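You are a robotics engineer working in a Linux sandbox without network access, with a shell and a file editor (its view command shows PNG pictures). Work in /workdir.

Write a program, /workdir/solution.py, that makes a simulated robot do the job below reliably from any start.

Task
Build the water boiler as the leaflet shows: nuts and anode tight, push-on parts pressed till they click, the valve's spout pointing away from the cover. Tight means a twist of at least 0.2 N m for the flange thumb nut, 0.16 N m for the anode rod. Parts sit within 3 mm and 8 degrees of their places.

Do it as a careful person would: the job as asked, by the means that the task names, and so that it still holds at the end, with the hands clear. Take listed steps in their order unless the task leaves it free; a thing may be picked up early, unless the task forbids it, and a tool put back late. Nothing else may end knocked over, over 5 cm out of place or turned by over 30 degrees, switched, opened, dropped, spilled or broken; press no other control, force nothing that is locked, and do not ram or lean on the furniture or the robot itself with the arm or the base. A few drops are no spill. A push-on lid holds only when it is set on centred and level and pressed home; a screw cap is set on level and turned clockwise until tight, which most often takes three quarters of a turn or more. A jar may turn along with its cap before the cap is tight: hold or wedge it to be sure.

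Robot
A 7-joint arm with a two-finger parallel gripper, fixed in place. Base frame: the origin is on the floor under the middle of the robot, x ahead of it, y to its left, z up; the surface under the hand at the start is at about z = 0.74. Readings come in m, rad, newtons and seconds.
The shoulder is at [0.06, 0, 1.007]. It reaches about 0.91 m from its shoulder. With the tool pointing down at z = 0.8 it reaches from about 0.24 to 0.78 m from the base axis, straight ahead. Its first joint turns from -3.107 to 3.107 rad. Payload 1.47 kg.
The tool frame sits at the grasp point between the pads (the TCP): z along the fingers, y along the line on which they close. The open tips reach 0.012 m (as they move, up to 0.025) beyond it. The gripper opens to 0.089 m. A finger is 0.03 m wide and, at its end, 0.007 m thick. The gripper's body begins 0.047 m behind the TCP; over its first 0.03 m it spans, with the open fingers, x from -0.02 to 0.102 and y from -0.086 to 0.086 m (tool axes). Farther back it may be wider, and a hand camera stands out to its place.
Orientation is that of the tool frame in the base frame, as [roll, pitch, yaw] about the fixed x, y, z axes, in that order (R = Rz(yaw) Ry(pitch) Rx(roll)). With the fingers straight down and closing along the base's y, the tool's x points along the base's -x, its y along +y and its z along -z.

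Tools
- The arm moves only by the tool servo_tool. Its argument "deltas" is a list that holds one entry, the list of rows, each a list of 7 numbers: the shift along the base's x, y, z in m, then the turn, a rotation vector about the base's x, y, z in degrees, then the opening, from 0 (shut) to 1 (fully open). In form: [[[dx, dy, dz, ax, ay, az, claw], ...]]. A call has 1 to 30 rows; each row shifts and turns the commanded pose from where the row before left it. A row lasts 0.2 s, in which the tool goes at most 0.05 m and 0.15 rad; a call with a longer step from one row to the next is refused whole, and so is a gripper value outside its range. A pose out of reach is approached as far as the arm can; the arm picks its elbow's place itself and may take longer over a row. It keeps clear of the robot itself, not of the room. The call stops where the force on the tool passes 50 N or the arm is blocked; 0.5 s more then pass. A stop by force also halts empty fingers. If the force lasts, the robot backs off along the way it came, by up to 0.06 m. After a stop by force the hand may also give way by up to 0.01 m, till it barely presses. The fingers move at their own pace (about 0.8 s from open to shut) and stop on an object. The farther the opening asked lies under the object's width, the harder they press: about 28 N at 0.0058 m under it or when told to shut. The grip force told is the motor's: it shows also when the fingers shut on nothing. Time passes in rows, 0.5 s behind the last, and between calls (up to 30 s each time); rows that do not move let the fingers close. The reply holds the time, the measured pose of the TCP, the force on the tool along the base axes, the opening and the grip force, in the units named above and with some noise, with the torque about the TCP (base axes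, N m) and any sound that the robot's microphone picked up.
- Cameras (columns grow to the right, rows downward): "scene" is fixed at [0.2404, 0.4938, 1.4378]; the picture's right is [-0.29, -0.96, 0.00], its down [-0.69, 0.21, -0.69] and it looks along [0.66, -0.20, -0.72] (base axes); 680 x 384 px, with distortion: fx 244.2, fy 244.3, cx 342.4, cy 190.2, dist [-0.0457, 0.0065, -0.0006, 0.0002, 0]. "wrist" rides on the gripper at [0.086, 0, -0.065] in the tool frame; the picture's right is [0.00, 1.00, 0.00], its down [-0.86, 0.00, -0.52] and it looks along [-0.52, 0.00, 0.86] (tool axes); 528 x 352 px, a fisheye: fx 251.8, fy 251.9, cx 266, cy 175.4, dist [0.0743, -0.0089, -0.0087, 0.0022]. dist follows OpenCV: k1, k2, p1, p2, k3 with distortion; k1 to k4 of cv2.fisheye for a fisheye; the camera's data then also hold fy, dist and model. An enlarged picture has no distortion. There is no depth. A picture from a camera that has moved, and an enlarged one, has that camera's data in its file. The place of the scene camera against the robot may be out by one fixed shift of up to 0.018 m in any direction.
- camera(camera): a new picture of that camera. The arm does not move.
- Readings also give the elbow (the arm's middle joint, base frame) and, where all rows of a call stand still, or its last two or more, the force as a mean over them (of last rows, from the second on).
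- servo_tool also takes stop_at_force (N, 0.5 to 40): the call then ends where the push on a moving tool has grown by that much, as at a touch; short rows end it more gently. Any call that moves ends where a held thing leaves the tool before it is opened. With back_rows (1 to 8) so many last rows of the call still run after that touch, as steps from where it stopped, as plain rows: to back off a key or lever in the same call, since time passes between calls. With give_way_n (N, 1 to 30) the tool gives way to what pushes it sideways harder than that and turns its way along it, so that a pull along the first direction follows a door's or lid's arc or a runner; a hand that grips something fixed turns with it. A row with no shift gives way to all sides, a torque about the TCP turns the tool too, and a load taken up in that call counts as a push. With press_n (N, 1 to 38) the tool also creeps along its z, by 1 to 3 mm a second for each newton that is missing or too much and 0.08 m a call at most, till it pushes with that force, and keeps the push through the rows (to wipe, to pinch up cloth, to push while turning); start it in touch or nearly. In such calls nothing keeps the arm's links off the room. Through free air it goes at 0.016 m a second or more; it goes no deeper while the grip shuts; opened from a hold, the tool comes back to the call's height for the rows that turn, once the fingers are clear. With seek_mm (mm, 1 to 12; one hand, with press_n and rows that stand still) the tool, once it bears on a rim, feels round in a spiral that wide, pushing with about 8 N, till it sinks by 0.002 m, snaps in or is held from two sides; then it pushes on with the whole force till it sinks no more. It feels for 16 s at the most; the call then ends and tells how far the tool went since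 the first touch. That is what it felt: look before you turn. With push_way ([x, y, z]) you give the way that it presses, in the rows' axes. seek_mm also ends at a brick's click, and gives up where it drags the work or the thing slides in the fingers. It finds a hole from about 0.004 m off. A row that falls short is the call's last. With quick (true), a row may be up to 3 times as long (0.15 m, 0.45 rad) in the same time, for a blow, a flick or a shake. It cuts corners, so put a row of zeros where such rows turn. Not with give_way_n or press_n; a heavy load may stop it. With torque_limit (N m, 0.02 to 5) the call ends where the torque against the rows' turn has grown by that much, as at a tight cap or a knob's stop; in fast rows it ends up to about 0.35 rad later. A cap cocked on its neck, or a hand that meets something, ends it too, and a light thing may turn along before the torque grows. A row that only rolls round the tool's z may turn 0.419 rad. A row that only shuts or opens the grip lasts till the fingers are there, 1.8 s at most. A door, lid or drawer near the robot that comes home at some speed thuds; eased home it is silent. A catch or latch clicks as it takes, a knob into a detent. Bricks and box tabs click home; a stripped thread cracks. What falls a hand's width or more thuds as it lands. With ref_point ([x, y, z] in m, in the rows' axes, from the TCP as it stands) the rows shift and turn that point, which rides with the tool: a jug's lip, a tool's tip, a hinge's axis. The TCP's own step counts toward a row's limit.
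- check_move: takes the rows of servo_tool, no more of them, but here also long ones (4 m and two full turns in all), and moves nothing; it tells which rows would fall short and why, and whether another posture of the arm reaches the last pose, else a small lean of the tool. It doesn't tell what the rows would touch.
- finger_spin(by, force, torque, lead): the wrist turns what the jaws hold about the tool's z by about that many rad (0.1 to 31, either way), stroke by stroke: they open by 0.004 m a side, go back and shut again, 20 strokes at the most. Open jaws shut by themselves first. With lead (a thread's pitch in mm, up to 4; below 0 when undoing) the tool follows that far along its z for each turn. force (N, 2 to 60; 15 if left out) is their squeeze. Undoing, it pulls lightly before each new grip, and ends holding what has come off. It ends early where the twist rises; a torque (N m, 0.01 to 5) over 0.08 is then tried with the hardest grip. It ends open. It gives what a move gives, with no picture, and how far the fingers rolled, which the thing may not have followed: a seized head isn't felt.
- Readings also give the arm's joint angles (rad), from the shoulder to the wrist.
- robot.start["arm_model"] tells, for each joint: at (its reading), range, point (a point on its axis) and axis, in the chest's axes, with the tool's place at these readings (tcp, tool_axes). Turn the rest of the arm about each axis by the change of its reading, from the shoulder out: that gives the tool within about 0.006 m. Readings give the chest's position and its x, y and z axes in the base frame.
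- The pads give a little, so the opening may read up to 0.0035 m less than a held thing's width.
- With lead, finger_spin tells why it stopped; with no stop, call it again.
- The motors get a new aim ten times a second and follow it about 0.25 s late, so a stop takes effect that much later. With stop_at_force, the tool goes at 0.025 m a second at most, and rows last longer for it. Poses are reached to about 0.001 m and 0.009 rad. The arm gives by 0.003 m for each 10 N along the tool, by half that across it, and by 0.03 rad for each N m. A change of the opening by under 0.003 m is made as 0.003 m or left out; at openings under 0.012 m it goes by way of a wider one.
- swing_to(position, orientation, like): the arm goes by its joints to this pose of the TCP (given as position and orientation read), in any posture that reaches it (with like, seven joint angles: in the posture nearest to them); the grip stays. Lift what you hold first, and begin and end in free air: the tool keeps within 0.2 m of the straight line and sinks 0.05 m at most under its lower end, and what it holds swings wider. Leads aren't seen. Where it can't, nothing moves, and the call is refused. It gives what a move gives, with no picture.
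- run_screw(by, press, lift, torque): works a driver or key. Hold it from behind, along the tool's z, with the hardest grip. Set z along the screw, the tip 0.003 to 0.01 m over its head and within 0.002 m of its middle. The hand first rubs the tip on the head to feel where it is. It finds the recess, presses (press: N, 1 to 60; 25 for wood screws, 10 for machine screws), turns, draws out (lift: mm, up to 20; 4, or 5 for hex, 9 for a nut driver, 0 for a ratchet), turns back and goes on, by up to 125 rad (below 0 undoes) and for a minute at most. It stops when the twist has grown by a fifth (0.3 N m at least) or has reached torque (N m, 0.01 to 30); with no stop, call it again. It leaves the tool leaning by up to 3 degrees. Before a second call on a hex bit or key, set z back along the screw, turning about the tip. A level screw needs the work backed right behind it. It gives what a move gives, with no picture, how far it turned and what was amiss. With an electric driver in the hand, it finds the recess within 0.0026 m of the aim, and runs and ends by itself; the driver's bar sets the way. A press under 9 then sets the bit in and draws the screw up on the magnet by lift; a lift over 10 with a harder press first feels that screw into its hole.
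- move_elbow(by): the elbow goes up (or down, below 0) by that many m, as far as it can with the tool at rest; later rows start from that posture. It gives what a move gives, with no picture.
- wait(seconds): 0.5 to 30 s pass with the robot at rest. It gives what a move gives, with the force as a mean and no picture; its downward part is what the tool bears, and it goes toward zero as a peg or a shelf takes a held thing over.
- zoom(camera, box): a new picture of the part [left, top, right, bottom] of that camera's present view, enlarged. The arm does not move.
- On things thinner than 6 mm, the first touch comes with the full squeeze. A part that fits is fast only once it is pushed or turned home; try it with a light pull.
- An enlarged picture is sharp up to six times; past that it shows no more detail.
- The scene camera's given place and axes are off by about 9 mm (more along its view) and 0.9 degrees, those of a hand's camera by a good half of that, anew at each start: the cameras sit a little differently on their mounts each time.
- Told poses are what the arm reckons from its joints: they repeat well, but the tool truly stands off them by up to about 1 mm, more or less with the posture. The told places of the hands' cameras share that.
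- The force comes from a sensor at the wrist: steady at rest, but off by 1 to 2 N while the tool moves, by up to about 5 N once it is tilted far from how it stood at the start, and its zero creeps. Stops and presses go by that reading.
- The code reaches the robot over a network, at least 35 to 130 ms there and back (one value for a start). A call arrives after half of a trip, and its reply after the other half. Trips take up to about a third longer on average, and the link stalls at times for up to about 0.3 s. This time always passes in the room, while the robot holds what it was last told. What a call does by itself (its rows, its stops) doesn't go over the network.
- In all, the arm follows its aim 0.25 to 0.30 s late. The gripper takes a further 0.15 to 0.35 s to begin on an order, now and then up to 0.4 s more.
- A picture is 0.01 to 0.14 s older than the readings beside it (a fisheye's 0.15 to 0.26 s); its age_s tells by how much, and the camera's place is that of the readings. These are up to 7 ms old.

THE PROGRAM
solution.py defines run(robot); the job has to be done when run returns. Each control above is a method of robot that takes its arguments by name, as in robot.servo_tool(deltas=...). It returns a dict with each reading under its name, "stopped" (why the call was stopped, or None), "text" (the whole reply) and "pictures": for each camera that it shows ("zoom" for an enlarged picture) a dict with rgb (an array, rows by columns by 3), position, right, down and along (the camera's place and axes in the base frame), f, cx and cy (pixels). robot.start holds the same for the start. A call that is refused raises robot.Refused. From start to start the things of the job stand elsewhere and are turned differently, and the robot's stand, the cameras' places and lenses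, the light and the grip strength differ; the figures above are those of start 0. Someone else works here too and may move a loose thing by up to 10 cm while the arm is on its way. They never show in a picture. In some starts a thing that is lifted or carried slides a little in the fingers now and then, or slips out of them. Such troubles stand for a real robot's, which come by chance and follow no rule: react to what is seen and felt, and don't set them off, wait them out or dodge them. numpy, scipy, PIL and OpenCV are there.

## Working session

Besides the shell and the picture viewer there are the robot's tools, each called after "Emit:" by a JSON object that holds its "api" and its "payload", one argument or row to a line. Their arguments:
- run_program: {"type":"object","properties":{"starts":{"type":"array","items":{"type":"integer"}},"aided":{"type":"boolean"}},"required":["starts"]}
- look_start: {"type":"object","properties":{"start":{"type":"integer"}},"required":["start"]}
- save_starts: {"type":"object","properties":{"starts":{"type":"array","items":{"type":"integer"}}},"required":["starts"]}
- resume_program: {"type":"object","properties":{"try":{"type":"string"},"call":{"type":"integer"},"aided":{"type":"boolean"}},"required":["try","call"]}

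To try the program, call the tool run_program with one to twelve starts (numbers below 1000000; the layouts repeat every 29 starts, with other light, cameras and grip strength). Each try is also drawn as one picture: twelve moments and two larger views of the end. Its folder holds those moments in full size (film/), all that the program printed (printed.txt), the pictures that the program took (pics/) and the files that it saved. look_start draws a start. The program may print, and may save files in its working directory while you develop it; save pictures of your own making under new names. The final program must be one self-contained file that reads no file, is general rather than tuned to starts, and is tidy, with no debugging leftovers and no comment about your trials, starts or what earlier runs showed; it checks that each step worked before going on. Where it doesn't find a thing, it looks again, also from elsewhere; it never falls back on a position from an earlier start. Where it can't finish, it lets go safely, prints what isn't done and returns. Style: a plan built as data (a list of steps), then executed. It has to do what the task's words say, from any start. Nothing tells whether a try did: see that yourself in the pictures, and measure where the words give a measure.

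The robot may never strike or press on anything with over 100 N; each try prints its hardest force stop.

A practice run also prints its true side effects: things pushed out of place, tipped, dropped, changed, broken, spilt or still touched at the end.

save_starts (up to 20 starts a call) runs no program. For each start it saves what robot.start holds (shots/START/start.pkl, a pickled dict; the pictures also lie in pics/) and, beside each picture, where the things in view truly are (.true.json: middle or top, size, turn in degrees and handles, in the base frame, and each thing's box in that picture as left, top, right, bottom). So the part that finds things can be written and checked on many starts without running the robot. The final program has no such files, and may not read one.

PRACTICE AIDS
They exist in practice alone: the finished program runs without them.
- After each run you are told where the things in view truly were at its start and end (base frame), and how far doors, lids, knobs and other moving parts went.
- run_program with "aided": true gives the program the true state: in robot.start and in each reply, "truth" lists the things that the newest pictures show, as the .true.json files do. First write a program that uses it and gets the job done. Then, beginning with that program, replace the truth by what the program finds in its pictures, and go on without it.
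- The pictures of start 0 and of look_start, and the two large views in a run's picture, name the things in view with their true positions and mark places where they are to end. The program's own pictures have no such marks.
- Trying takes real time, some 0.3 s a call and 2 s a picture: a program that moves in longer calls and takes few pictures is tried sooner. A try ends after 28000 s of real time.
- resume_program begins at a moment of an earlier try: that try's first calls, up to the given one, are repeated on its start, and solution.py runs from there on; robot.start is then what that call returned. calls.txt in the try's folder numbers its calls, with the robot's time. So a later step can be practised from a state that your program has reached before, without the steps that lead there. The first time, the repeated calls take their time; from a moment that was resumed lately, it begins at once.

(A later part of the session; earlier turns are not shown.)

```bash
cd /workdir && cat dev.py ov.py ed.py st.py ex/dims4.py; ls runs; ls runs/017* | head -30; du -sh runs; df -h /workdir
```

```text
import os
os.environ['OPENBLAS_NUM_THREADS']='1'; os.environ['OMP_NUM_THREADS']='1'
import sys,glob,json,pickle,os,time
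_src=''.join(open(f).read() for f in sorted(glob.glob('/workdir/src/*.py')))
open('/workdir/_all.py','w').write(_src)
sys.path.insert(0,'/workdir')
from _all import *
from mont import mont,pic
np.set_printoptions(precision=4,suppress=True,linewidth=170)
def raw(f):
    d=json.load(open(f.replace('.png','.json'))); d['rgb']=cv2.imread(f)[...,::-1].copy(); return d
def zooms(run): return sorted(glob.glob(f'/workdir/runs/{run}*/pics/*_zoom.png'),key=lambda f:int(os.path.basename(f).split('_')[0]))
TOLD=None
def told_of(run):
    d=json.load(open(glob.glob(f'/workdir/runs/{run}*/pics/000_wrist.json')[0])); return d
NOM=pose_of((.0871,.0001,-.0648),Rotation.from_matrix(np.array([[0,1,0],[-.856,0,-.517],[-.517,0,.856]]).T).as_matrix())
def load(f,mount=NOM,w=.0887): return Picture(raw(f),NOM,mount,w)
def draw(p,items,scale=1,others=()):
    im=cv2.resize(p.rgb[...,::-1].astype('u1'),None,fx=scale,fy=scale,interpolation=cv2.INTER_CUBIC)
    for sh,po in items:
        o=Outline(p,sh,po,1,others,count=3000)
        for u,b in zip(o.pixels,o.border): cv2.circle(im,tuple(int(v) for v in ((u+.5)*scale-.5)*16),8,(0,255,0) if b else (255,0,255),-1,cv2.LINE_AA,4)
    return im
def fit_dims(make,dims,fixed,obs,poses,posefree,mount,fitmount,spreads=(5,4,3,2,1.5,1.2,1,1),sig=1.5,told=NOM):
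    """obs: list of (picture, pose index); posefree: 6 plays in mm/deg (base axes)"""
    names=[k for k in dims if k not in fixed]; dims=dict(dims); d0=dict(dims); poses=list(poses); nd=len(names); n=nd+6*len(poses)+6
    play=np.r_[[sig]*nd,np.tile(np.array(posefree)*np.repeat([MM,DEG],3),len(poses)),np.repeat([10*MM,1*DEG],3)*fitmount]
    for spread in spreads:
        sh=make(**dims); alt=[make(**{**dims,k:dims[k]+1e-4}) for k in names]; H=np.eye(n); g=np.zeros(n); g[:nd]=[(d0[k]-dims[k])/sig for k in names]; ss=[]
        for p,i in obs:
            p.remount(mount); o=Outline(p,sh,poses[i],int(2*spread+2),count=1500)
            if len(o.points)<5: continue
            gap=max(3*p.pixel_size(apply(poses[i],sh.middle)),sh.reach/60); E=sh.edges(poses[i],p.eye,gap); J=np.zeros((len(o.points),n))
            for j,a in enumerate(alt):
                E2=a.edges(poses[i],p.eye,gap)
                if E2.shape==E.shape: J[:,j]=((E2[o.index,:3]-E[o.index,:3])*o.slope).sum(1)/1e-4
            J[:,nd+6*i:nd+6*i+6]=o.motion(pose_of(poses[i][:3,3])); J[:,-6:]=-o.motion(p.camera); J*=play
            off,st=o.nearest(spread); w=o.weight*st/(1+(off/spread)**2)**2; H+=J.T@(J*w[:,None]); g+=J.T@(off*w); ss.append(np.sqrt((w*off**2).sum()/w.sum()))
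        s=np.linalg.solve(H,g)*play
        for j,k in enumerate(names): dims[k]+=s[j]
        for i in range(len(poses)): poses[i]=moved(poses[i],pose_of(poses[i][:3,3]),s[nd+6*i:nd+6*i+6])
        mount=mount@shift(*s[-6:-3])@turn(*s[-3:])
    for p,i in obs: p.remount(mount)
    print({k:round(float(v),2) for k,v in dims.items()},'rms',np.round(ss,2))
    return dims,poses,mount
def survey_data(s):
    D=pickle.load(open(f'/workdir/data/{s}.pkl','rb'))
    for k in('tiles','cal'):
        for d in D[k]: d['rgb']=cv2.imdecode(d['rgb'],1)
    return D

def lying(foot,axis,x=None):
    z=unit(axis); x=unit(np.cross(UP,z)) if x is None else unit(x-z*(z@x)); return pose_of(foot,np.c_[x,np.cross(z,x),z])
NAMES={'boiler tank':'tank','flange gasket':'gasket','heating element':'element','insulating bush':'bush','flange thumb nut':'nut','anode cap':'anode cap','terminal cover':'cover','thermostat knob':'knob','red pipe collar':'red collar','blue pipe collar':'blue collar','pipe end cap':'pipe cap','rod thermostat':'thermostat','anode rod':'anode','safety valve':'valve'}
def colour_samples(P,things,out,n=60):
    rng=np.random.default_rng(0)
    for p in P:
        vis=[(k,po) for k,po in things if p.holds(p.project(apply(po,SHAPES[k].skin))).any()]
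        for k,po in vis:
            u=p.project(apply(po,SHAPES[k].skin)); lo,hi=np.clip(u.min(0)-14,3,524),np.clip(u.max(0)+14,3,524); px=rng.uniform(lo,hi,(400,2)); labs=[]
            for d in((0,0),(1.7,0),(-1.7,0),(0,1.7),(0,-1.7)):
                rays=p.rays(px+d); far=np.full(len(px),9.); lab=np.full(len(px),'table',object)
                for k2,p2 in vis+[('hand',p.tool)]:
                    sh=SHAPES.get(k2) or hand_at(p.width).shape; t,wi=sh.cast(p2,p.eye,rays); m=t<far; far[m]=t[m]; lab[m]=np.array([k2+'/'+x.colour for x in sh.solids],object)[wi[m]]
                labs.append(lab)
            ok=np.all([l==labs[0] for l in labs],0); v=sample(p.tones,px[None])[0]
            for l in set(labs[0][ok]):
                if l.startswith(k+'/') or (l=='table' and k not in('element','stand','leaflet','anode')): out.setdefault(l,[]).append(v[ok&(labs[0]==l)][:n])
def fit_tone(v):
    w=np.ones(len(v))
    for _ in range(15):
        m=np.average(v,0,w); d=v-m; C=(d*w[:,None]).T@d/len(v); m2=(d@np.linalg.inv(C)*d).sum(1); w=(6+3)/(6+m2)
    L=np.linalg.cholesky(C+np.diag([.1,.015,.012])**2)
    return tuple(round(float(x),2) for x in np.r_[m,L[np.tril_indices(3)]])
def tiles(s):
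    M,T=pickle.load(open('/workdir/data/cal.pkl','rb'))[s]; D=survey_data(s); P=[Picture(d,D['told'],M,.0887) for d in D['tiles']]; t=table_tint(P)
    for p in P: p.tint=t
    return D,P,T
def rgbmosaic(P,z=.74,cell=.002):
    X,Y=np.meshgrid(np.arange(1.2,-.3,-cell),np.arange(1.1,-.8,-cell),indexing='ij'); G=np.stack([X,Y,0*X+z],-1); im=np.zeros((*X.shape,3),'u1'); best=np.full(X.shape,1e9)
    for p in P:
        u=p.project(G); d=norm(u-[264,240]); m=p.holds(u)&(d<best); im[m]=sample(p.rgb,u)[m][:,::-1]; best[m]=d[m]
    return im,lambda q:np.int32(np.stack([(1.1-q[...,1])/cell,(1.2-q[...,0])/cell],-1))
ALL=[0,7,10,21,1,4,8,13,18,19,22,23,24,25,27,28]

def recs(run,s):
    d=f'/workdir/runs/{run}_start{s}'; D=pickle.load(open(d+'/rec.pkl','rb'))
    def picture(r): return Picture(raw(pic(d,r['n'])),D['told'],D['mount'],r['width'],D['tint'])
    return D,picture
# ov.py cols scale RUN:START:n[,n..] ...  (n suffixed r = raw, f = first fit only)
import sys,pickle,glob,cv2,numpy as np,os
from mont import mont,pic
if os.path.exists('v/a.png'): os.remove('v/a.png')
ims=[]; sc=float(sys.argv[2])
for a in sys.argv[3:]:
    run,s,ns=a.split(':'); d=f'runs/{run}_start{s}'; R=pickle.load(open(d+'/rec.pkl','rb'))['rec']
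    for n in ns.split(','):
        k=int(n.rstrip('rf')); im=cv2.imread(pic(d,k)); im=cv2.resize(im,None,fx=sc,fy=sc,interpolation=cv2.INTER_AREA if sc<1 else cv2.INTER_CUBIC)
        rs=[r for r in R if r['n']==k]; best={}
        for r in rs:
            if r['kind'] not in best or (r['share']>best[r['kind']]['share']+.05 and 'f' not in n): best[r['kind']]=r
        if 'r' not in n:
            for r in best.values():
                for u,b in zip(r['px'][::2],r['border'][::2]): cv2.circle(im,tuple(int(v) for v in ((u+.5)*sc-.5)*16),8,(0,255,0) if b else (255,0,255),-1,cv2.LINE_AA,4)
        cv2.putText(im,f'{s}:{n}',(3,14),0,.5,(0,0,255),1); ims.append(im)
mont(ims,'v/a.png',int(sys.argv[1]))
def sub(p,*pairs):
    s=open(p).read()
    for a,b in pairs:
        assert s.count(a)==1,(p,a,s.count(a)); s=s.replace(a,b)
    open(p,'w').write(s)
def swap(p,start,end,new):
    s=open(p).read(); i=s.index(start); j=s.index(end,i+1) if end else len(s); open(p,'w').write(s[:i]+new+s[j:])
import sys,pickle,glob,numpy as np,collections,re
T=collections.defaultdict(list)
for d in sorted(glob.glob(f'runs/{sys.argv[1]}_*'),key=lambda d:int(d.split('start')[1])):
    R=pickle.load(open(d+'/rec.pkl','rb'))['rec']; g=collections.OrderedDict()
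    for r in R:
        if r['who']==sys.argv[2]: g.setdefault(r['n'],[]).append(r)
    row=collections.defaultdict(list)
    for n,l in g.items():
        r=l[0] if len(l)<2 or l[1]['share']<l[0]['share']+.12 else l[1]
        row[r['kind']].append('%d%+.0f'%(99*r['share'],(r['out']-l[0]['pose'])[2,3]*1000))
    for k,v in row.items(): T[k].append(d.split('start')[1]+':'+','.join(v[:3]))
for k,v in T.items(): print(k,' '.join(v))
exec(open('/workdir/dev.py').read())
M={'nut':(lambda r,b,lo,hi:Shape(tube('brass',b,r,lo,hi),hole(b-.1,hi-.2)),dict(r=13.3,b=4.2,lo=4,hi=14),['hi']),
'bush':(lambda r,b,lo,hi:Shape(tube('brown',b,r,lo,hi)),dict(r=8.8,b=4.6,lo=0,hi=12),['hi']),
'anode':(lambda r,R,a,b:Shape(rod("zinc", r, 0, a, None, (1.5, 0)), rod("brass", R, a+.15, b)),dict(r=7.5,R=14.5,a=76,b=89),['b']),
'lamp':(lambda r,R,a,b,c:Shape(rod("black", r, 0, a, None, (1, 0)), rod("orange", R, a+.15, b, None, (0, c))),dict(r=5.5,R=8.8,a=10,b=25,c=3),[])}
for kind,(mk,d,fx) in M.items():
  for s in (0,8,13):
    D,picture=recs('016',s); seen=set()
    for r in D['rec']:
        if r['kind']==kind and r['who'] in('measure_grip','take') and r['who'] not in seen:
            seen.add(r['who']); p=picture(r); print(kind,s,r['who'],end=' ')
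            dims,poses,_=fit_dims(mk,d,fx,[(p,0)],[r['pose'] if r['who']!='take' else r['out']],(.5,.5,.001,*[0.001 if kind in('nut','bush') else .5]*3),D['mount'],0)
002_start1
004_start0
005_start0
006_start0
007_start0
008_start0
009_start0
010_start0
010_start10
010_start21
010_start7
011_start0
012_start0
013_start0
014_start0
015_start1
015_start13
015_start18
015_start19
015_start22
015_start23
015_start24
015_start25
015_start27
015_start28
015_start4
015_start8
016_start0
016_start13
016_start8
017_start0
017_start10
017_start13
017_start18
017_start24
017_start7
runs/017_start0:
calls.txt
film
film.png
log.txt
pics
printed.txt
rec.pkl
solution.py

runs/017_start10:
calls.txt
film
film.png
log.txt
pics
printed.txt
rec.pkl
solution.py

runs/017_start13:
calls.txt
film
film.png
log.txt
pics
printed.txt
rec.pkl
solution.py

641M	runs
Filesystem      Size  Used Avail Use% Mounted on
/dev/vda        252G  2.2G   79G   3% /
```

```bash
cd /workdir && ./lg.sh 017 10 "=== knob" | head -90; tail -5 runs/017_start10/calls.txt | cut -c1-200; ls v pics
```

```text
=== knob [455] t 989.5 cpu 62
 take[461] knob at [0.266 0.314 0.749] tilt 0 lean 0 0 roll 0.0 cost 0.7 w 34.0 50.0 grip [ 0. -0. 27.] truth d[ 0. -1. 0.] tilt 0 yaw 129.0 z [0, 18]
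 fit[465] take knob d [-0.4 -1. -0.4] [0. 0. 0.] 0.9
 held w 0.0335 27.3 f [ 1.4 -0.3 -1.3] q [ 0.54 0.09 0.44 2.6 -0.08 0.46 -0. ]
 fit[475] look_at_held knob d [-0.1 -0.1 -0.1] [ 0.2 -0.2 -0.8] 0.65
 fit[475] look_at_held knob d [-0.2 -0. -0.2] [ 0.2 -0.4 0.2] 0.76
 fit[475] look_at_held knob d [-0. -0. -1.] [ -4.9 -11.2 -0.1] 0.58
 fit[475] look_at_held knob d [-0.3 -0.1 -0.2] [ 8.5 17.6 0.1] 0.8
 fit[475] look_at_held knob d [-0.1 -0.3 -1.1] [ 5.4 11.8 -0.8] 0.55
 fit[475] look_at_held knob d [-0.2 -0.6 1.3] [-4. -9.1 -1.2] 0.37
 fit[475] look_at_held knob d [-0.1 -0.3 -1.1] [-2.7 -6.3 -0.5] 0.58
 fit[475] look_at_held knob d [ 0.1 -0. -3.7] [ 3.3 7.8 -0.8] 0.65
 fit[476] look_at_tank tank d [-0.5 -0.1 -0.1] [ 0.1 -0. -0.1] 0.87
 fit[476] look_at_tank tank d [-0.5 -0.1 -0.1] [ 0.1 -0. -0.1] 0.88
 fit[475] sight gasket d [ 0. -0.3 -0.1] [ 0. 0. -0.] 0.67
 [478] sv {'stop_at_force': 5} f [0.6, -0.3, -0.2] w 0.0335 27.5 | stopped in row 5 touch
 foot [-70.6 -0. 180.9]
 nudge [-0.1 0. -2.5] -> [-1.7 0.6 4.3] z 947.7
 nudge [-0.3 0.1 -2.5] -> [-2.8 2.1 9.5] z 947.6
 nudge [-0.6 0.4 -2.5] -> [-3.1 1.2 12.7] z 947.5
 nudge [-0.6 0.2 -2.5] -> [-5.7 1.9 18.6] z 947.4
 nudge [-1.1 0.4 -2.5] -> [-4.1 1.6 21.1] z 947.4
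 nudge [-0.8 0.3 -2.5] -> [-2.7 1.4 24.5] z 946.6
 nudge [-0.5 0.3 -2.5] -> [-2.2 0.1 24.4] z 945.0
 [486] sv {} f [-1.7, -0.3, 24.3] w 0.0335 27.2 | heard: snap 
 foot [-70.1 -0.4 176.3]
 nudge [-0.4 0. -2.5] -> [-3. 0.2 25.5] z 943.1
 nudge [-0.6 0. 11.5] -> [11.3 -1.9 2.1] z 943.1
 nudge [ 2.3 -0.4 0.9] -> [ 4.6 -0.5 3.1] z 943.1
 nudge [ 0.9 -0.1 1.4] -> [ 3.5 -2.4 1.8] z 943.1
 nudge [ 0.7 -0.5 0.8] -> [ 3. -0.7 0.8] z 943.1
 nudge [ 0.6 -0.1 0.4] -> [ 1.7 -2.4 -0.5] z 943.1
 release[491] foot [-70.3 -0.2 176.3] tilt 0.5 f [ 3. -2.9 -1.7] truth d[ 0. -0. 4.] tilt 0 yaw 48.0 z [180, 198]
 fit[495] look_at_tank tank d [-0.3 -0.1 -0. ] [ 0.1 -0. -0.2] 0.89
 fit[495] look_at_tank tank d [-0.3 -0.1 -0. ] [ 0.1 -0. -0.2] 0.89
 fit[496] inspect knob d [-0.1 -0.1 0.9] [-0. -0.5 0. ] 0.86
 INSPECT knob dz 0.9 tilt 0.5 share 0.86 colour 0.98 truth d[ 1. -0. 1.] tilt 0 yaw 48.0 z [180, 198]
The knob is in place.
=== blue collar [496] t 1049.9 cpu 67
 take[501] blue collar at [0.256 0.424 0.744] tilt 0 lean 0 0 roll 0.0 cost 1.7 w 36.0 52.0 grip [ 0. 0. 28.4] truth d[-0. -1. 1.] tilt 0 yaw -120.0 z [0, 11]
 fit[505] take blue collar d [ 0.2 -1.3 0.3] [0. 0. 0.] 0.57
 held w 0.0352 27.2 f [ 1.8 -0.5 -1.1] q [ 1.08 0.31 0.05 2.26 -0.03 0.57 -0.06]
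 fit[515] look_at_held blue collar d [-0.2 -0.1 0.6] [-0. -0. -0.] 0.39
 fit[515] look_at_held blue collar d [-0.2 -0.1 0.9] [ 4.1 2.4 -0.2] 0.46
 fit[515] look_at_held blue collar d [ 0. -0. -4.4] [0.7 0.7 3. ] 0.35
 fit[515] look_at_held blue collar d [-0.2 -0.1 1.1] [15.4 9.5 -0.2] 0.5
 fit[515] look_at_held blue collar d [-0.1 -0.1 -6.9] [10.3 5.9 1.8] 0.36
 fit[515] look_at_held blue collar d [0.2 0.1 0.5] [-2.7 -1.5 -0.4] 0.29
 fit[515] look_at_held blue collar d [ 0.2 0.1 -3.2] [-13. -8.1 -1.4] 0.3
 fit[515] look_at_held blue collar d [-0.3 -0.2 1.5] [ 6.5 3.8 -2.8] 0.4
 fit[516] look_at_tank tank d [-0.9 1.3 -1.1] [ 0.3 0.1 -0.3] 0.94
 fit[516] look_at_tank tank d [-1. 1.4 -1.1] [ 0.3 0.1 -0.3] 0.94
 fit[515] sight gasket d [-0. -0.2 -0.1] [-0. 0. -0.] 0.82
 [518] sv {'stop_at_force': 5} f [1.2, -0.1, -0.6] w 0.0352 26.5 | stopped in row 9 touch
 foot [121.9 -51.5 99.5]
 nudge [-0. 0.1 -2.5] -> [-1. 0.7 4. ] z 866.6
 nudge [-0.2 0.1 -2.5] -> [-2. -0.2 8.2] z 866.6
 nudge [-0.4 -0. -2.5] -> [-6. 0.6 13.9] z 866.5
 nudge [-1.2 0.1 -2.5] -> [-4.5 0.3 17.3] z 866.5
 nudge [-0.9 0.1 -2.5] -> [-4.9 0.9 20.3] z 866.4
 nudge [-1. 0.2 -2.5] -> [-3.1 0.5 21.8] z 864.9
 nudge [-0.6 0.1 -2.5] -> [-3.7 -0.2 26.1] z 864.9
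 nudge [-0.7 -0. -2.5] -> [-3.6 0.8 29.3] z 864.9
 nudge [-0.7 0.2 -2.3] -> [-5.3 1.3 33.2] z 864.8
 nudge [-1.1 0.3 -1.6] -> [-3.6 1. 35.8] z 864.8
 nudge [-0.7 0.2 -1.3] -> [-3. 0.2 37.5] z 864.8
 nudge [-0.6 0. -1.3] -> [-1.4 0.5 37.9] z 864.7
 nudge [-0.3 0.1 -1.3] -> [-1.4 0.7 40.7] z 864.7
 nudge [-0.3 0.1 -1.3] -> [-1.4 -0.2 42.6] z 864.7
 nudge [-0.3 -0. 19.2] -> [13.2 -2.6 6.7] z 865.0
 nudge [ 2.6 -0.5 3. ] -> [ 9.1 -1.8 3.4] z 865.0
 nudge [ 1.8 -0.4 1.5] -> [ 6.5 -1.2 3.1] z 864.9
 nudge [ 1.3 -0.2 1.4] -> [ 4.9 -0.9 0.8] z 864.9
 nudge [ 1. -0.2 0.4] -> [ 1.8 -0.1 2.9] z 864.8
 release[537] foot [121.2 -51. 97.7] tilt 0.3 f [ 3.2 -0.7 1.7] truth d[ 0. -0. 3.] tilt 0 yaw 108.0 z [100, 111]
 [545] sv {'stop_at_force': 5} f [1.5, -0.2, -0.2] w 0.0253 0.4 | stopped in row 10 touch
 nudge [ 0. 0. -2.5] -> [-1. -0.3 3.6] z 875.8
 nudge [-0.2 -0.1 -2.5] -> [-0.9 0. 8.3] z 875.8
 nudge [-0.2 0. -2.5] -> [-2.5 0.4 12.1] z 875.8
 nudge [-0.5 0.1 -2.5] -> [-3.9 0.3 16.9] z 875.7
 nudge [-0.8 0.1 -2.5] -> [-4.7 1.5 22.2] z 876.0
 nudge [-0.9 0.3 -2.5] -> [-3.7 0.7 24.7] z 875.9
 nudge [-0.7 0.1 -2.5] -> [-4.9 0.8 28.7] z 875.9
 nudge [-1. 0.2 -2.5] -> [-5.4 1.3 33.9] z 875.8
 nudge [-1.1 0.3 -1.4] -> [-4.7 2.2 35.4] z 875.8
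 nudge [-0.9 0.4 -1.3] -> [-5.3 1.4 38.8] z 875.8
 nudge [-1.1 0.3 -1.3] -> [-3.1 1. 39.4] z 875.7
 nudge [-0.6 0.2 -1.3] -> [-3.7 0.9 41.3] z 875.6
 [558] sv {} f [3.0, -1.8, -0.6] w 0.022 1.2 | stopped in row 3: the held thing left the tool
 nudge [-0.7 0.2 18.6] -> [ 1.5 -1.4 0.3] z 876.4
775 1441.5 s servo_tool
776 1443.7 s servo_tool
777 1445.0 s servo_tool
778 1447.4 s servo_tool
779 1450.3 s servo_tool
pics:

v:
a.png
```

View /workdir/runs/017_start10/film.png

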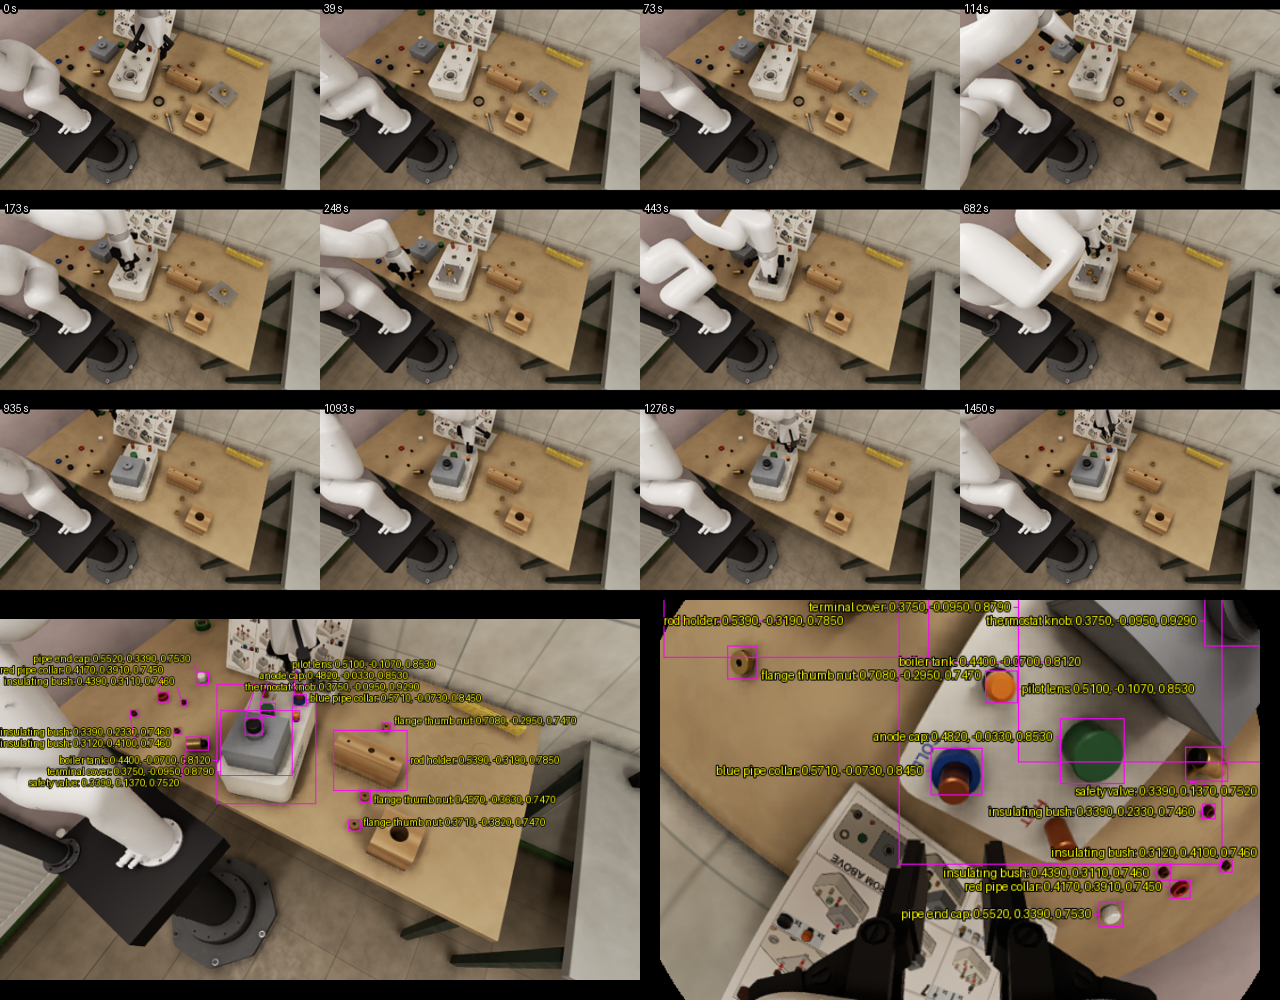

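```bash
cd /workdir && ls runs/002_start1/pics runs/004_start0/pics runs/005_start0/pics | grep png | head -40; cat mont.py
```

```text
000_scene.png
000_wrist.png
import sys,cv2,numpy as np
def mont(files,out,cols=2,scale=1.0,labels=True):
    ims=[cv2.imread(f) if isinstance(f,str) else f for f in files]
    ims=[cv2.resize(i,None,fx=scale,fy=scale,interpolation=cv2.INTER_CUBIC if scale>1 else cv2.INTER_AREA) for i in ims]
    h=max(i.shape[0] for i in ims); w=max(i.shape[1] for i in ims)
    rows=(len(ims)+cols-1)//cols
    M=np.zeros((rows*h,cols*w,3),np.uint8)
    for k,i in enumerate(ims):
        r,c=divmod(k,cols); M[r*h:r*h+i.shape[0],c*w:c*w+i.shape[1]]=i
        if labels and isinstance(files[k],str): cv2.putText(M,files[k][-28:],(c*w+3,r*h+12),0,0.4,(0,255,255),1)
    cv2.imwrite(out,M)
if __name__=='__main__':
    mont(sys.argv[4:],sys.argv[1],int(sys.argv[2]),float(sys.argv[3]))
def pic(d,n):
    import glob,os
    z=[int(l.split()[0]) for l in open(d+'/calls.txt') if l.split()[-1]=='zoom']
    return sorted(glob.glob(d+'/pics/*_zoom.png'),key=lambda f:int(os.path.basename(f).split('_')[0]))[z.index(n)]ls: cannot access 'runs/004_start0/pics': No such file or directory
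ls: cannot access 'runs/005_start0/pics': No such file or directory
```

```bash
cd /workdir && ls runs/006_start0/pics | grep png | tr '\n' ' '; cat ex/e1.py; cat m.sh
```

```text
def run(robot):
    a=Arm(robot); D=np.radians
    t0=time.time()
    a.swing([0.45,0.05,1.08],down(0)); a.show('swing'); print(a.last['text']); print('fk',a.k.fk(a.q)[0])
    T=np.array([0.505,0.05,0.83])
    for yaw,tilt in [(0,0),(90,0),(-90,0),(150,0),(-150,0),(0,20)]:
        p,R=a.camat(T,0.3,D(yaw),D(tilt),D(12))
        if abs(yaw)==150: a.swing(p,R)
        else: a.go(p,R)
        a.show('go'); print('  err',((a.p-p)*1000).round(2),logr(a.R@R.T).round(4),'fk',((a.k.fk(a.q)[0]-a.p)*1000).round(1))
        a.go(p,R); print('  err2',((a.p-p)*1000).round(2),logr(a.R@R.T).round(4))
        a.go(p,R); print('  err3',((a.p-p)*1000).round(2),logr(a.R@R.T).round(4))
        a.look(T,0.19,'tank'); a.look([0.506,0.12,0.84],0.075,'flange'); a.look([0.504,-0.04,0.84],0.08,'pipes')
    print([t['name'] for t in a.truth])
    a.go([0.45,0.05,1.08],down(0))
    for w in [0.0887,0.06,0.04,0.03,0.02,0.01,0]:
        a.grip(w); a.show('grip'); a.zoom([146,132,386,352],'fingers %.3f'%w)
    print(time.time()-t0)
#!/bin/bash
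# m.sh run cols scale first last : montage of zoom pictures by order of taking -> v/a.png
rm -f v/a.png; F=$(ls runs/$1*/pics/*_zoom.png | sort -V | sed -n "$4,$5p"); python3 mont.py v/a.png $2 $3 $Fls: cannot access 'runs/006_start0/pics': No such file or directory
```

```bash
cd /workdir && ls runs/006_start0 runs/007_start0 runs/017_start24 runs/016_start0; ls runs/017_start24/pics | wc -l; ls data; ls shots/0 shots/0/pics
```

```text
runs/006_start0:
calls.txt
film.png
printed.txt
solution.py

runs/007_start0:
calls.txt
film.png
printed.txt
solution.py

runs/016_start0:
calls.txt
film
film.png
log.txt
pics
printed.txt
rec.pkl
solution.py

runs/017_start24:
calls.txt
film
film.png
log.txt
pics
printed.txt
rec.pkl
solution.py
380
0.pkl
1.pkl
10.pkl
13.pkl
18.pkl
19.pkl
21.pkl
22.pkl
23.pkl
24.pkl
25.pkl
27.pkl
28.pkl
4.pkl
7.pkl
8.pkl
cal.pkl
col.pkl
found.pkl
scenes.pkl
shots/0:
pics
start.pkl

shots/0/pics:
000_scene.json
000_scene.png
000_scene.true.json
000_wrist.json
000_wrist.png
000_wrist.true.json
```

```bash
cd /workdir && mkdir -p keep && for s in 0 7 10 13 18 24; do cp -al runs/017_start$s keep/; done; ls keep; cat > /tmp/l.py <<'E'
exec(open('/workdir/dev.py').read())
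D,picture=recs('017',10)
L=[p for k,p,t in D['things'] if k=='leaflet'][0]
fs=sorted(glob.glob('runs/017_start10/pics/*_zoom.png'))
best=[]
for f in fs:
    p=Picture(raw(f),D['told'],D['mount'],.0887)
    pts=apply(L,SHAPES['leaflet'].skins[0]); s=p.holds(p.project(pts)).mean()
    best.append((s,f))
best.sort(reverse=True); print(best[:6])
mont([f for s,f in best[:4]],'v/a.png',2,1.3)
E
python3 /tmp/l.py
```

```text
017_start0
017_start10
017_start13
017_start18
017_start24
017_start7
[(np.float64(0.7575757575757576), 'runs/017_start10/pics/076_zoom.png'), (np.float64(0.4444444444444444), 'runs/017_start10/pics/048_zoom.png'), (np.float64(0.4393939393939394), 'runs/017_start10/pics/748_zoom.png'), (np.float64(0.43434343434343436), 'runs/017_start10/pics/804_zoom.png'), (np.float64(0.43434343434343436), 'runs/017_start10/pics/777_zoom.png'), (np.float64(0.43434343434343436), 'runs/017_start10/pics/719_zoom.png')]
```

View /workdir/v/a.png

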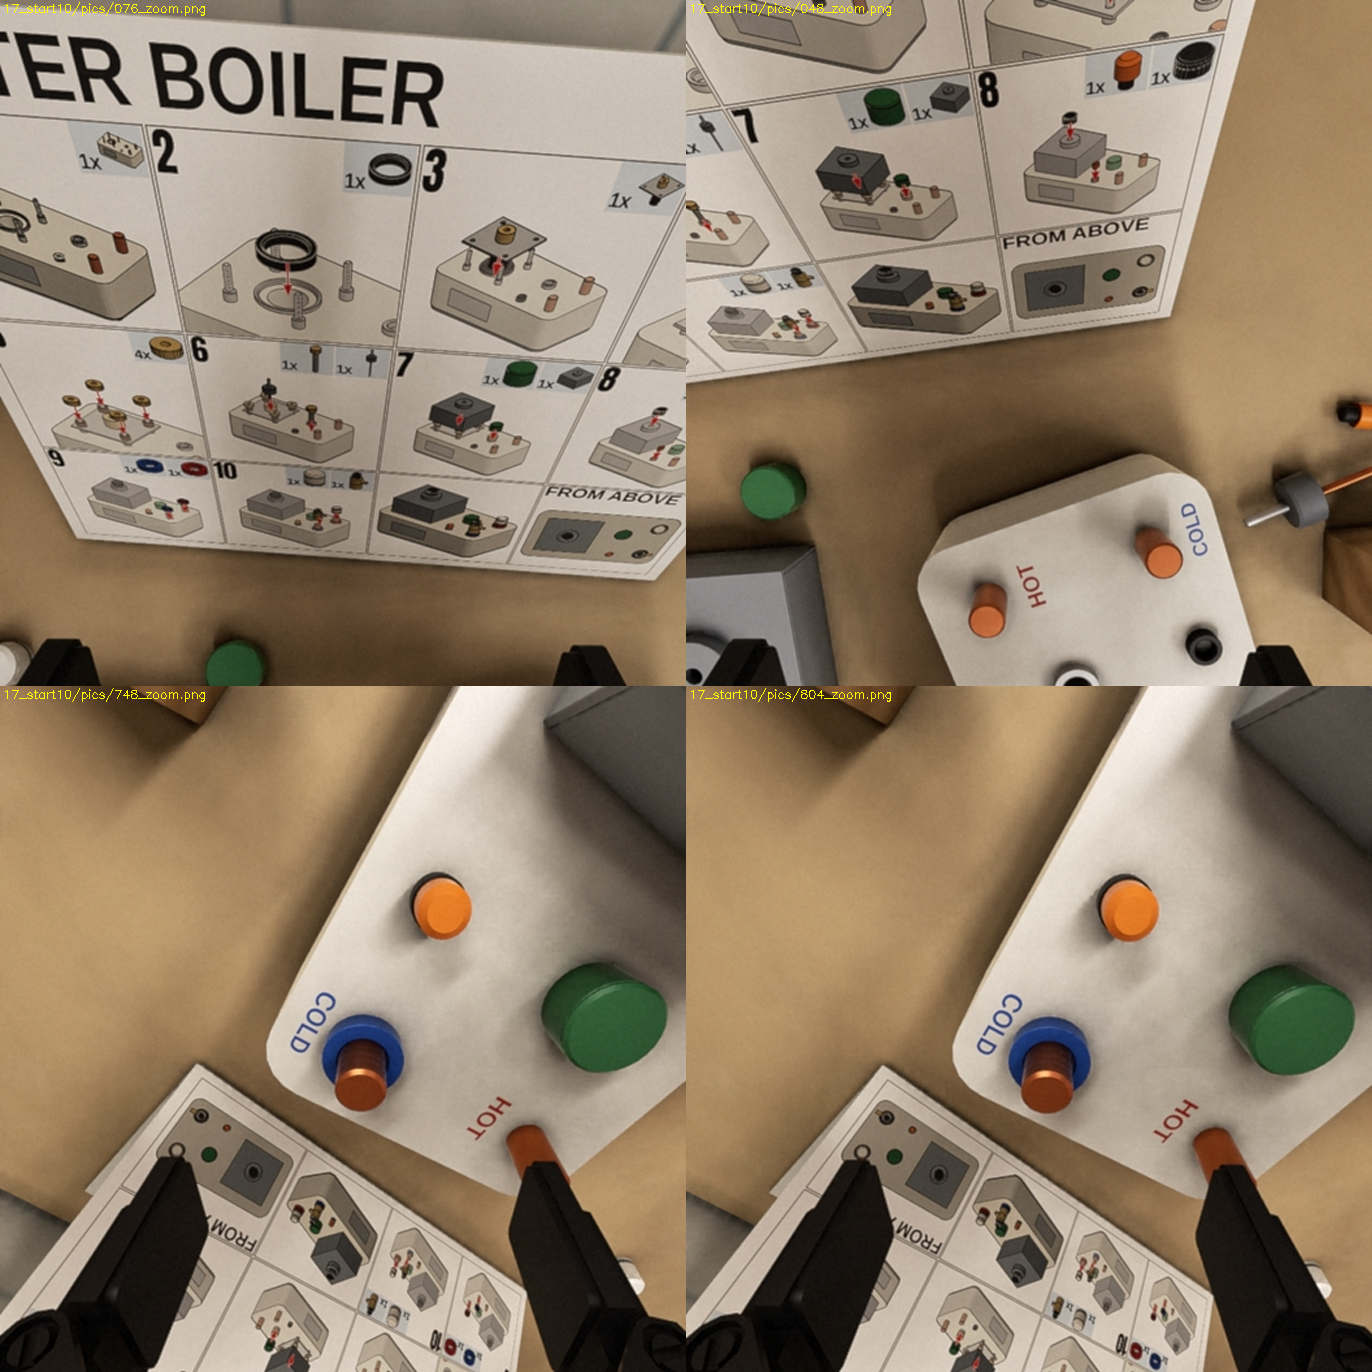

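```bash
cd /workdir
cat > /tmp/l.py <<'E'
exec(open('/workdir/dev.py').read())
ims=[]
for s in (7,10,13):
    D,picture=recs('017',s); seen=set()
    for r in D['rec']:
        if r['kind'] in('blue collar','gasket','knob') and r['who']=='look_at_held' and r['kind'] not in seen:
            seen.add(r['kind']); p=picture(r); c=p.project(r['pose'][:3,3]).astype(int); print(s,r['kind'],r['n'],c,p.width)
            im=cv2.copyMakeBorder(p.rgb[...,::-1],200,200,200,200,0)[c[1]+200-140:c[1]+200+140,c[0]+200-140:c[0]+200+140]
            ims.append(np.uint8(255*(im/255.)**.6))
mont(ims,'v/a.png',3,1.4)
E
python3 /tmp/l.py
```

```text
7 gasket 125 [264 267] 0.0439
7 knob 498 [270 299] 0.034
7 blue collar 533 [262 314] 0.0348
10 gasket 125 [266 263] 0.044
10 knob 475 [262 299] 0.0335
10 blue collar 515 [254 312] 0.0352
13 gasket 121 [267 255] 0.0444
13 knob 502 [255 291] 0.0336
13 blue collar 540 [261 305] 0.0351
```

View /workdir/v/a.png

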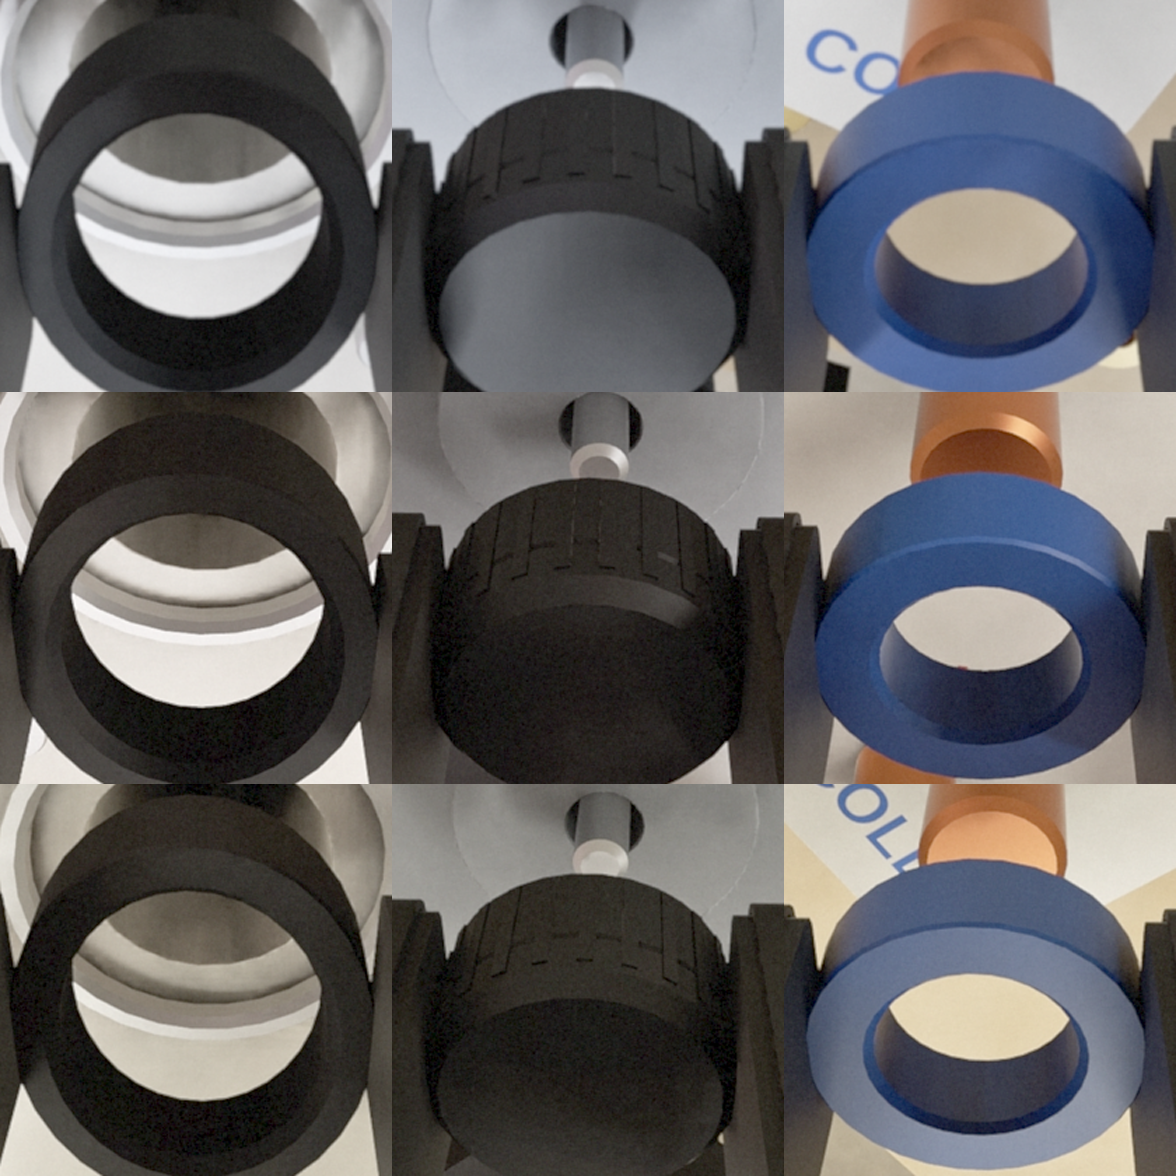

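```bash
cd /workdir && cat > ex/dims5.py <<'E'
exec(open('/workdir/dev.py').read())
def ring(col,b,r,h,c0,c1,o,place=None): return Shape(Lathe(col,[(b,c0),(b+c0,0),(r,0),(r,h-o),(r-o,h),(b+c1,h),(b,h-c1)],place))
M={'blue collar':(lambda b,r,h,c0,c1,o:ring('blue',b,r,h,c0,c1,o),dict(b=10.8,r=18,h=11,c0=1,c1=1,o=.6),['h']),
'gasket':(lambda b,r,h,c0,c1,sy,sx:ring('black',b,r,h,c0,c1,.1,np.diag([sx,sy,1,1])),dict(b=21.5,r=28.9,h=12,c0=1.2,c1=1.5,sy=.75,sx=1.),['h','r','sx']),
'knob':(lambda r,h,c:Shape(rod("black", r, 0, h, None, (0, c))),dict(r=17,h=18,c=3),['h'])}
for kind,(mk,d,fx) in M.items():
  for s in (0,7,10,13,18):
    D,picture=recs('017',s); seen=set()
    for r in D['rec']:
        if r['kind']==kind and r['who'] in('look_at_held','take') and r['who'] not in seen:
            seen.add(r['who']); p=picture(r); print(kind,s,r['who'][:4],end=' ')
            dd=dict(d); f=list(fx)
            if kind=='gasket' and r['who']=='take': dd['sy']=1; f.append('sy')
            dims,poses,_=fit_dims(mk,dd,f,[(p,0)],[r['pose'] if r['who']!='take' else r['out']],(.5,.5,.2,*[0.01]*3),D['mount'],0,sig=1)
E
python3 ex/dims5.py
```

```text
blue collar 0 take {'b': 10.82, 'r': 18.07, 'h': 11.0, 'c0': 0.93, 'c1': 1.01, 'o': 0.19} rms [0.4]
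blue collar 0 look {'b': 11.03, 'r': 18.24, 'h': 11.0, 'c0': 0.79, 'c1': 0.99, 'o': 0.35} rms [0.37]
blue collar 7 take {'b': 10.86, 'r': 18.19, 'h': 11.0, 'c0': 0.89, 'c1': 1.04, 'o': 0.32} rms [0.38]
blue collar 7 look {'b': 11.25, 'r': 18.51, 'h': 11.0, 'c0': 0.82, 'c1': 0.94, 'o': 0.3} rms [0.29]
blue collar 10 take {'b': 10.85, 'r': 18.19, 'h': 11.0, 'c0': 0.88, 'c1': 1.04, 'o': 0.35} rms [0.35]
blue collar 10 look {'b': 11.03, 'r': 18.23, 'h': 11.0, 'c0': 0.88, 'c1': 0.98, 'o': 0.37} rms [0.31]
blue collar 13 take {'b': 10.83, 'r': 18.14, 'h': 11.0, 'c0': 0.88, 'c1': 1.03, 'o': 0.35} rms [0.36]
blue collar 13 look {'b': 10.92, 'r': 17.9, 'h': 11.0, 'c0': 1.06, 'c1': 0.93, 'o': 0.07} rms [0.3]
blue collar 18 take {'b': 10.96, 'r': 18.38, 'h': 11.0, 'c0': 0.84, 'c1': 0.99, 'o': 0.31} rms [0.42]
blue collar 18 look {'b': 11.0, 'r': 18.2, 'h': 11.0, 'c0': 0.89, 'c1': 0.98, 'o': 0.37} rms [0.32]
gasket 0 take {'b': 21.5, 'r': 28.9, 'h': 12.0, 'c0': 0.43, 'c1': 1.95, 'sy': 1.0, 'sx': 1.0} rms [0.38]
gasket 0 look {'b': 21.67, 'r': 28.9, 'h': 12.0, 'c0': 0.59, 'c1': 1.9, 'sy': 0.73, 'sx': 1.0} rms [0.32]
gasket 7 take {'b': 21.58, 'r': 28.9, 'h': 12.0, 'c0': 0.19, 'c1': 1.9, 'sy': 1.0, 'sx': 1.0} rms [0.42]
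gasket 7 look {'b': 21.78, 'r': 28.9, 'h': 12.0, 'c0': 0.79, 'c1': 1.87, 'sy': 0.77, 'sx': 1.0} rms [0.32]
gasket 10 take {'b': 21.53, 'r': 28.9, 'h': 12.0, 'c0': 0.34, 'c1': 1.96, 'sy': 1.0, 'sx': 1.0} rms [0.4]
gasket 10 look {'b': 21.69, 'r': 28.9, 'h': 12.0, 'c0': 0.55, 'c1': 1.92, 'sy': 0.78, 'sx': 1.0} rms [0.34]
gasket 13 take {'b': 21.51, 'r': 28.9, 'h': 12.0, 'c0': 0.2, 'c1': 1.95, 'sy': 1.0, 'sx': 1.0} rms [0.38]
gasket 13 look {'b': 21.68, 'r': 28.9, 'h': 12.0, 'c0': 0.55, 'c1': 1.8, 'sy': 0.79, 'sx': 1.0} rms [0.37]
gasket 18 take {'b': 21.51, 'r': 28.9, 'h': 12.0, 'c0': 0.28, 'c1': 1.95, 'sy': 1.0, 'sx': 1.0} rms [0.4]
gasket 18 look {'b': 21.59, 'r': 28.9, 'h': 12.0, 'c0': 0.63, 'c1': 1.76, 'sy': 0.78, 'sx': 1.0} rms [0.34]
knob 0 take {'r': 17.24, 'h': 18.0, 'c': 2.16} rms [0.52]
knob 0 look {'r': 17.49, 'h': 18.0, 'c': 2.95} rms [0.41]
knob 7 take {'r': 17.28, 'h': 18.0, 'c': 2.09} rms [0.47]
knob 7 look {'r': 17.87, 'h': 18.0, 'c': 2.47} rms [0.44]
knob 10 take {'r': 17.19, 'h': 18.0, 'c': 2.04} rms [0.4]
knob 10 look {'r': 17.2, 'h': 18.0, 'c': 2.52} rms [0.36]
knob 13 take {'r': 17.05, 'h': 18.0, 'c': 2.94} rms [0.41]
knob 13 look {'r': 17.74, 'h': 18.0, 'c': 2.67} rms [0.39]
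knob 18 take {'r': 17.4, 'h': 18.0, 'c': 3.02} rms [0.47]
knob 18 look {'r': 17.6, 'h': 18.0, 'c': 2.65} rms [0.43]
```

```bash
cd /workdir && cat > /tmp/e.py <<'E'
from ed import *
sub('src/10_solids.py',('''def tube(colour, bore, radius, low, high, place=None):
    return Lathe(colour, [(bore, low), (radius, low), (radius, high), (bore, high)], place)
''','''def tube(colour, bore, radius, low, high, place=None, bevel=(0, 0)):
    """A ring whose bore is bevelled at its foot and top by the two sizes of bevel."""
    foot = [(bore, low + bevel[0]), (bore + bevel[0], low)] if bevel[0] else [(bore, low)]
    top = [(bore + bevel[1], high), (bore, high - bevel[1])] if bevel[1] else [(bore, high)]
    return Lathe(colour, [*foot, (radius, low), (radius, high), *top], place)
'''))
sub('src/20_parts.py',('tube("black", 21.5, 28.9, 0, 12)','tube("black", 21.55, 28.9, 0, 12, None, (0, 1.9))'),
('rod("black", 17, 0, 18, None, (0, 2))','rod("black", 17.1, 0, 18, None, (0, 2.7))'),
('tube("blue", 10.7, 18, 0, 11)','tube("blue", 10.8, 18, 0, 11, None, (0.9, 1))'),
('tube("red", 10.7, 18, 0, 11)','tube("red", 10.8, 18, 0, 11, None, (0.9, 1))'))
sub('src/70_plan.py',('191, 180, 179','191, 181, 180'),('COLD_PIPE, 134, 101, 100, "click"','COLD_PIPE, 134, 100, 100'),('HOT_PIPE, 134, 101, 100, "click"','HOT_PIPE, 134, 100, 100'),
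(', "blue collar": (0.011, 0.025), "red collar": (0.011, 0.025)',''))
sub('src/80_build.py',('tube("black", 21.5, 28.9, 0, 12, np.diag([1, 0.745, 1, 1]))','tube("black", 21.65, 28.9, 0, 12, np.diag([1, 0.775, 1, 1]), (0.6, 1.9))'))
swap('src/80_build.py','        # One picture tells distance poorly','    def release','''        tries = [(0, (2, 1, 2.5, 0.5, 1.5, 3)), (0, (4, 1, 7, 0.5, 9, 5))]
        tries += [(swing, (4, 1, 5, 0.5, 9, 3)) for swing in (-20, 20, -40, 40, -60, -80)]
        best, expected = -1.0, picture.tool @ grip
        for swing, play in tries:
            guess = picture.tool @ turn_about(apply(grip, pads), (0, swing * DEG, 0)) @ grip
            fit, share = fit_shape([picture], shape, guess, play, axes, others, pads)
            if share > (max(best + 0.25, 0.6) if swing else best + 0.12):
                best, seen = share, fit
            if best > 0.7:
                break
        if shape.reach < 0.035:   # one picture tells distance poorly, so small parts are taken to slide downward only
            ray, ahead = apply(seen, pads) - picture.eye, axes[:3, 0]
            seen = shift(*ray * ((apply(expected, pads) - apply(seen, pads)) @ ahead) / min(ray @ ahead, -0.03)) @ seen
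        self.grip = inverse(picture.tool) @ seen @ inverse(grip) @ self.grip
        return picture

''')
E
python3 /tmp/e.py 2>&1 || (cp /tmp/e.py ./_e.py && python3 _e.py); grep -n "reach" src/80_build.py | head; python3 - <<'E'
exec(open('/workdir/dev.py').read())
print({k:round(s.reach*1000) for k,s in SHAPES.items()})
t=hand_down(0.3); axes=turn(z=heading(t[:3, 1]) - np.pi / 2); print(t[:3,0],axes[:3,0])
E
```

```text
17:        picture = arm.look(ball(thing.middle, 1.1 * thing.shape.reach + 0.008))
55:        picture = arm.look(np.vstack([apply(arm.pose @ grip, ball(shape.middle, shape.reach + 0.008)), *also]))
68:        if shape.reach < 0.035:   # one picture tells distance poorly, so small parts are taken to slide downward only
279:            raise Trouble(f"the {thing.kind} is out of reach")
289:        picture, others = self.arm.look(ball(thing.middle, thing.shape.reach + 0.025)), [(tank.shape, seat)]
326:        picture = self.arm.look(ball((seat @ step.pose(step.entry))[:3, 3], thing.shape.reach + 0.035))
{'tank': 197, 'gasket': 30, 'element': 83, 'bush': 11, 'nut': 15, 'anode': 47, 'thermostat': 69, 'anode cap': 23, 'cover': 97, 'lamp': 14, 'knob': 19, 'blue collar': 19, 'red collar': 19, 'pipe cap': 20, 'valve': 36, 'rack': 103, 'stand': 80, 'leaflet': 261}
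[0.9553 0.2955 0.    ] [-0.9553 -0.2955 -0.    ]
```

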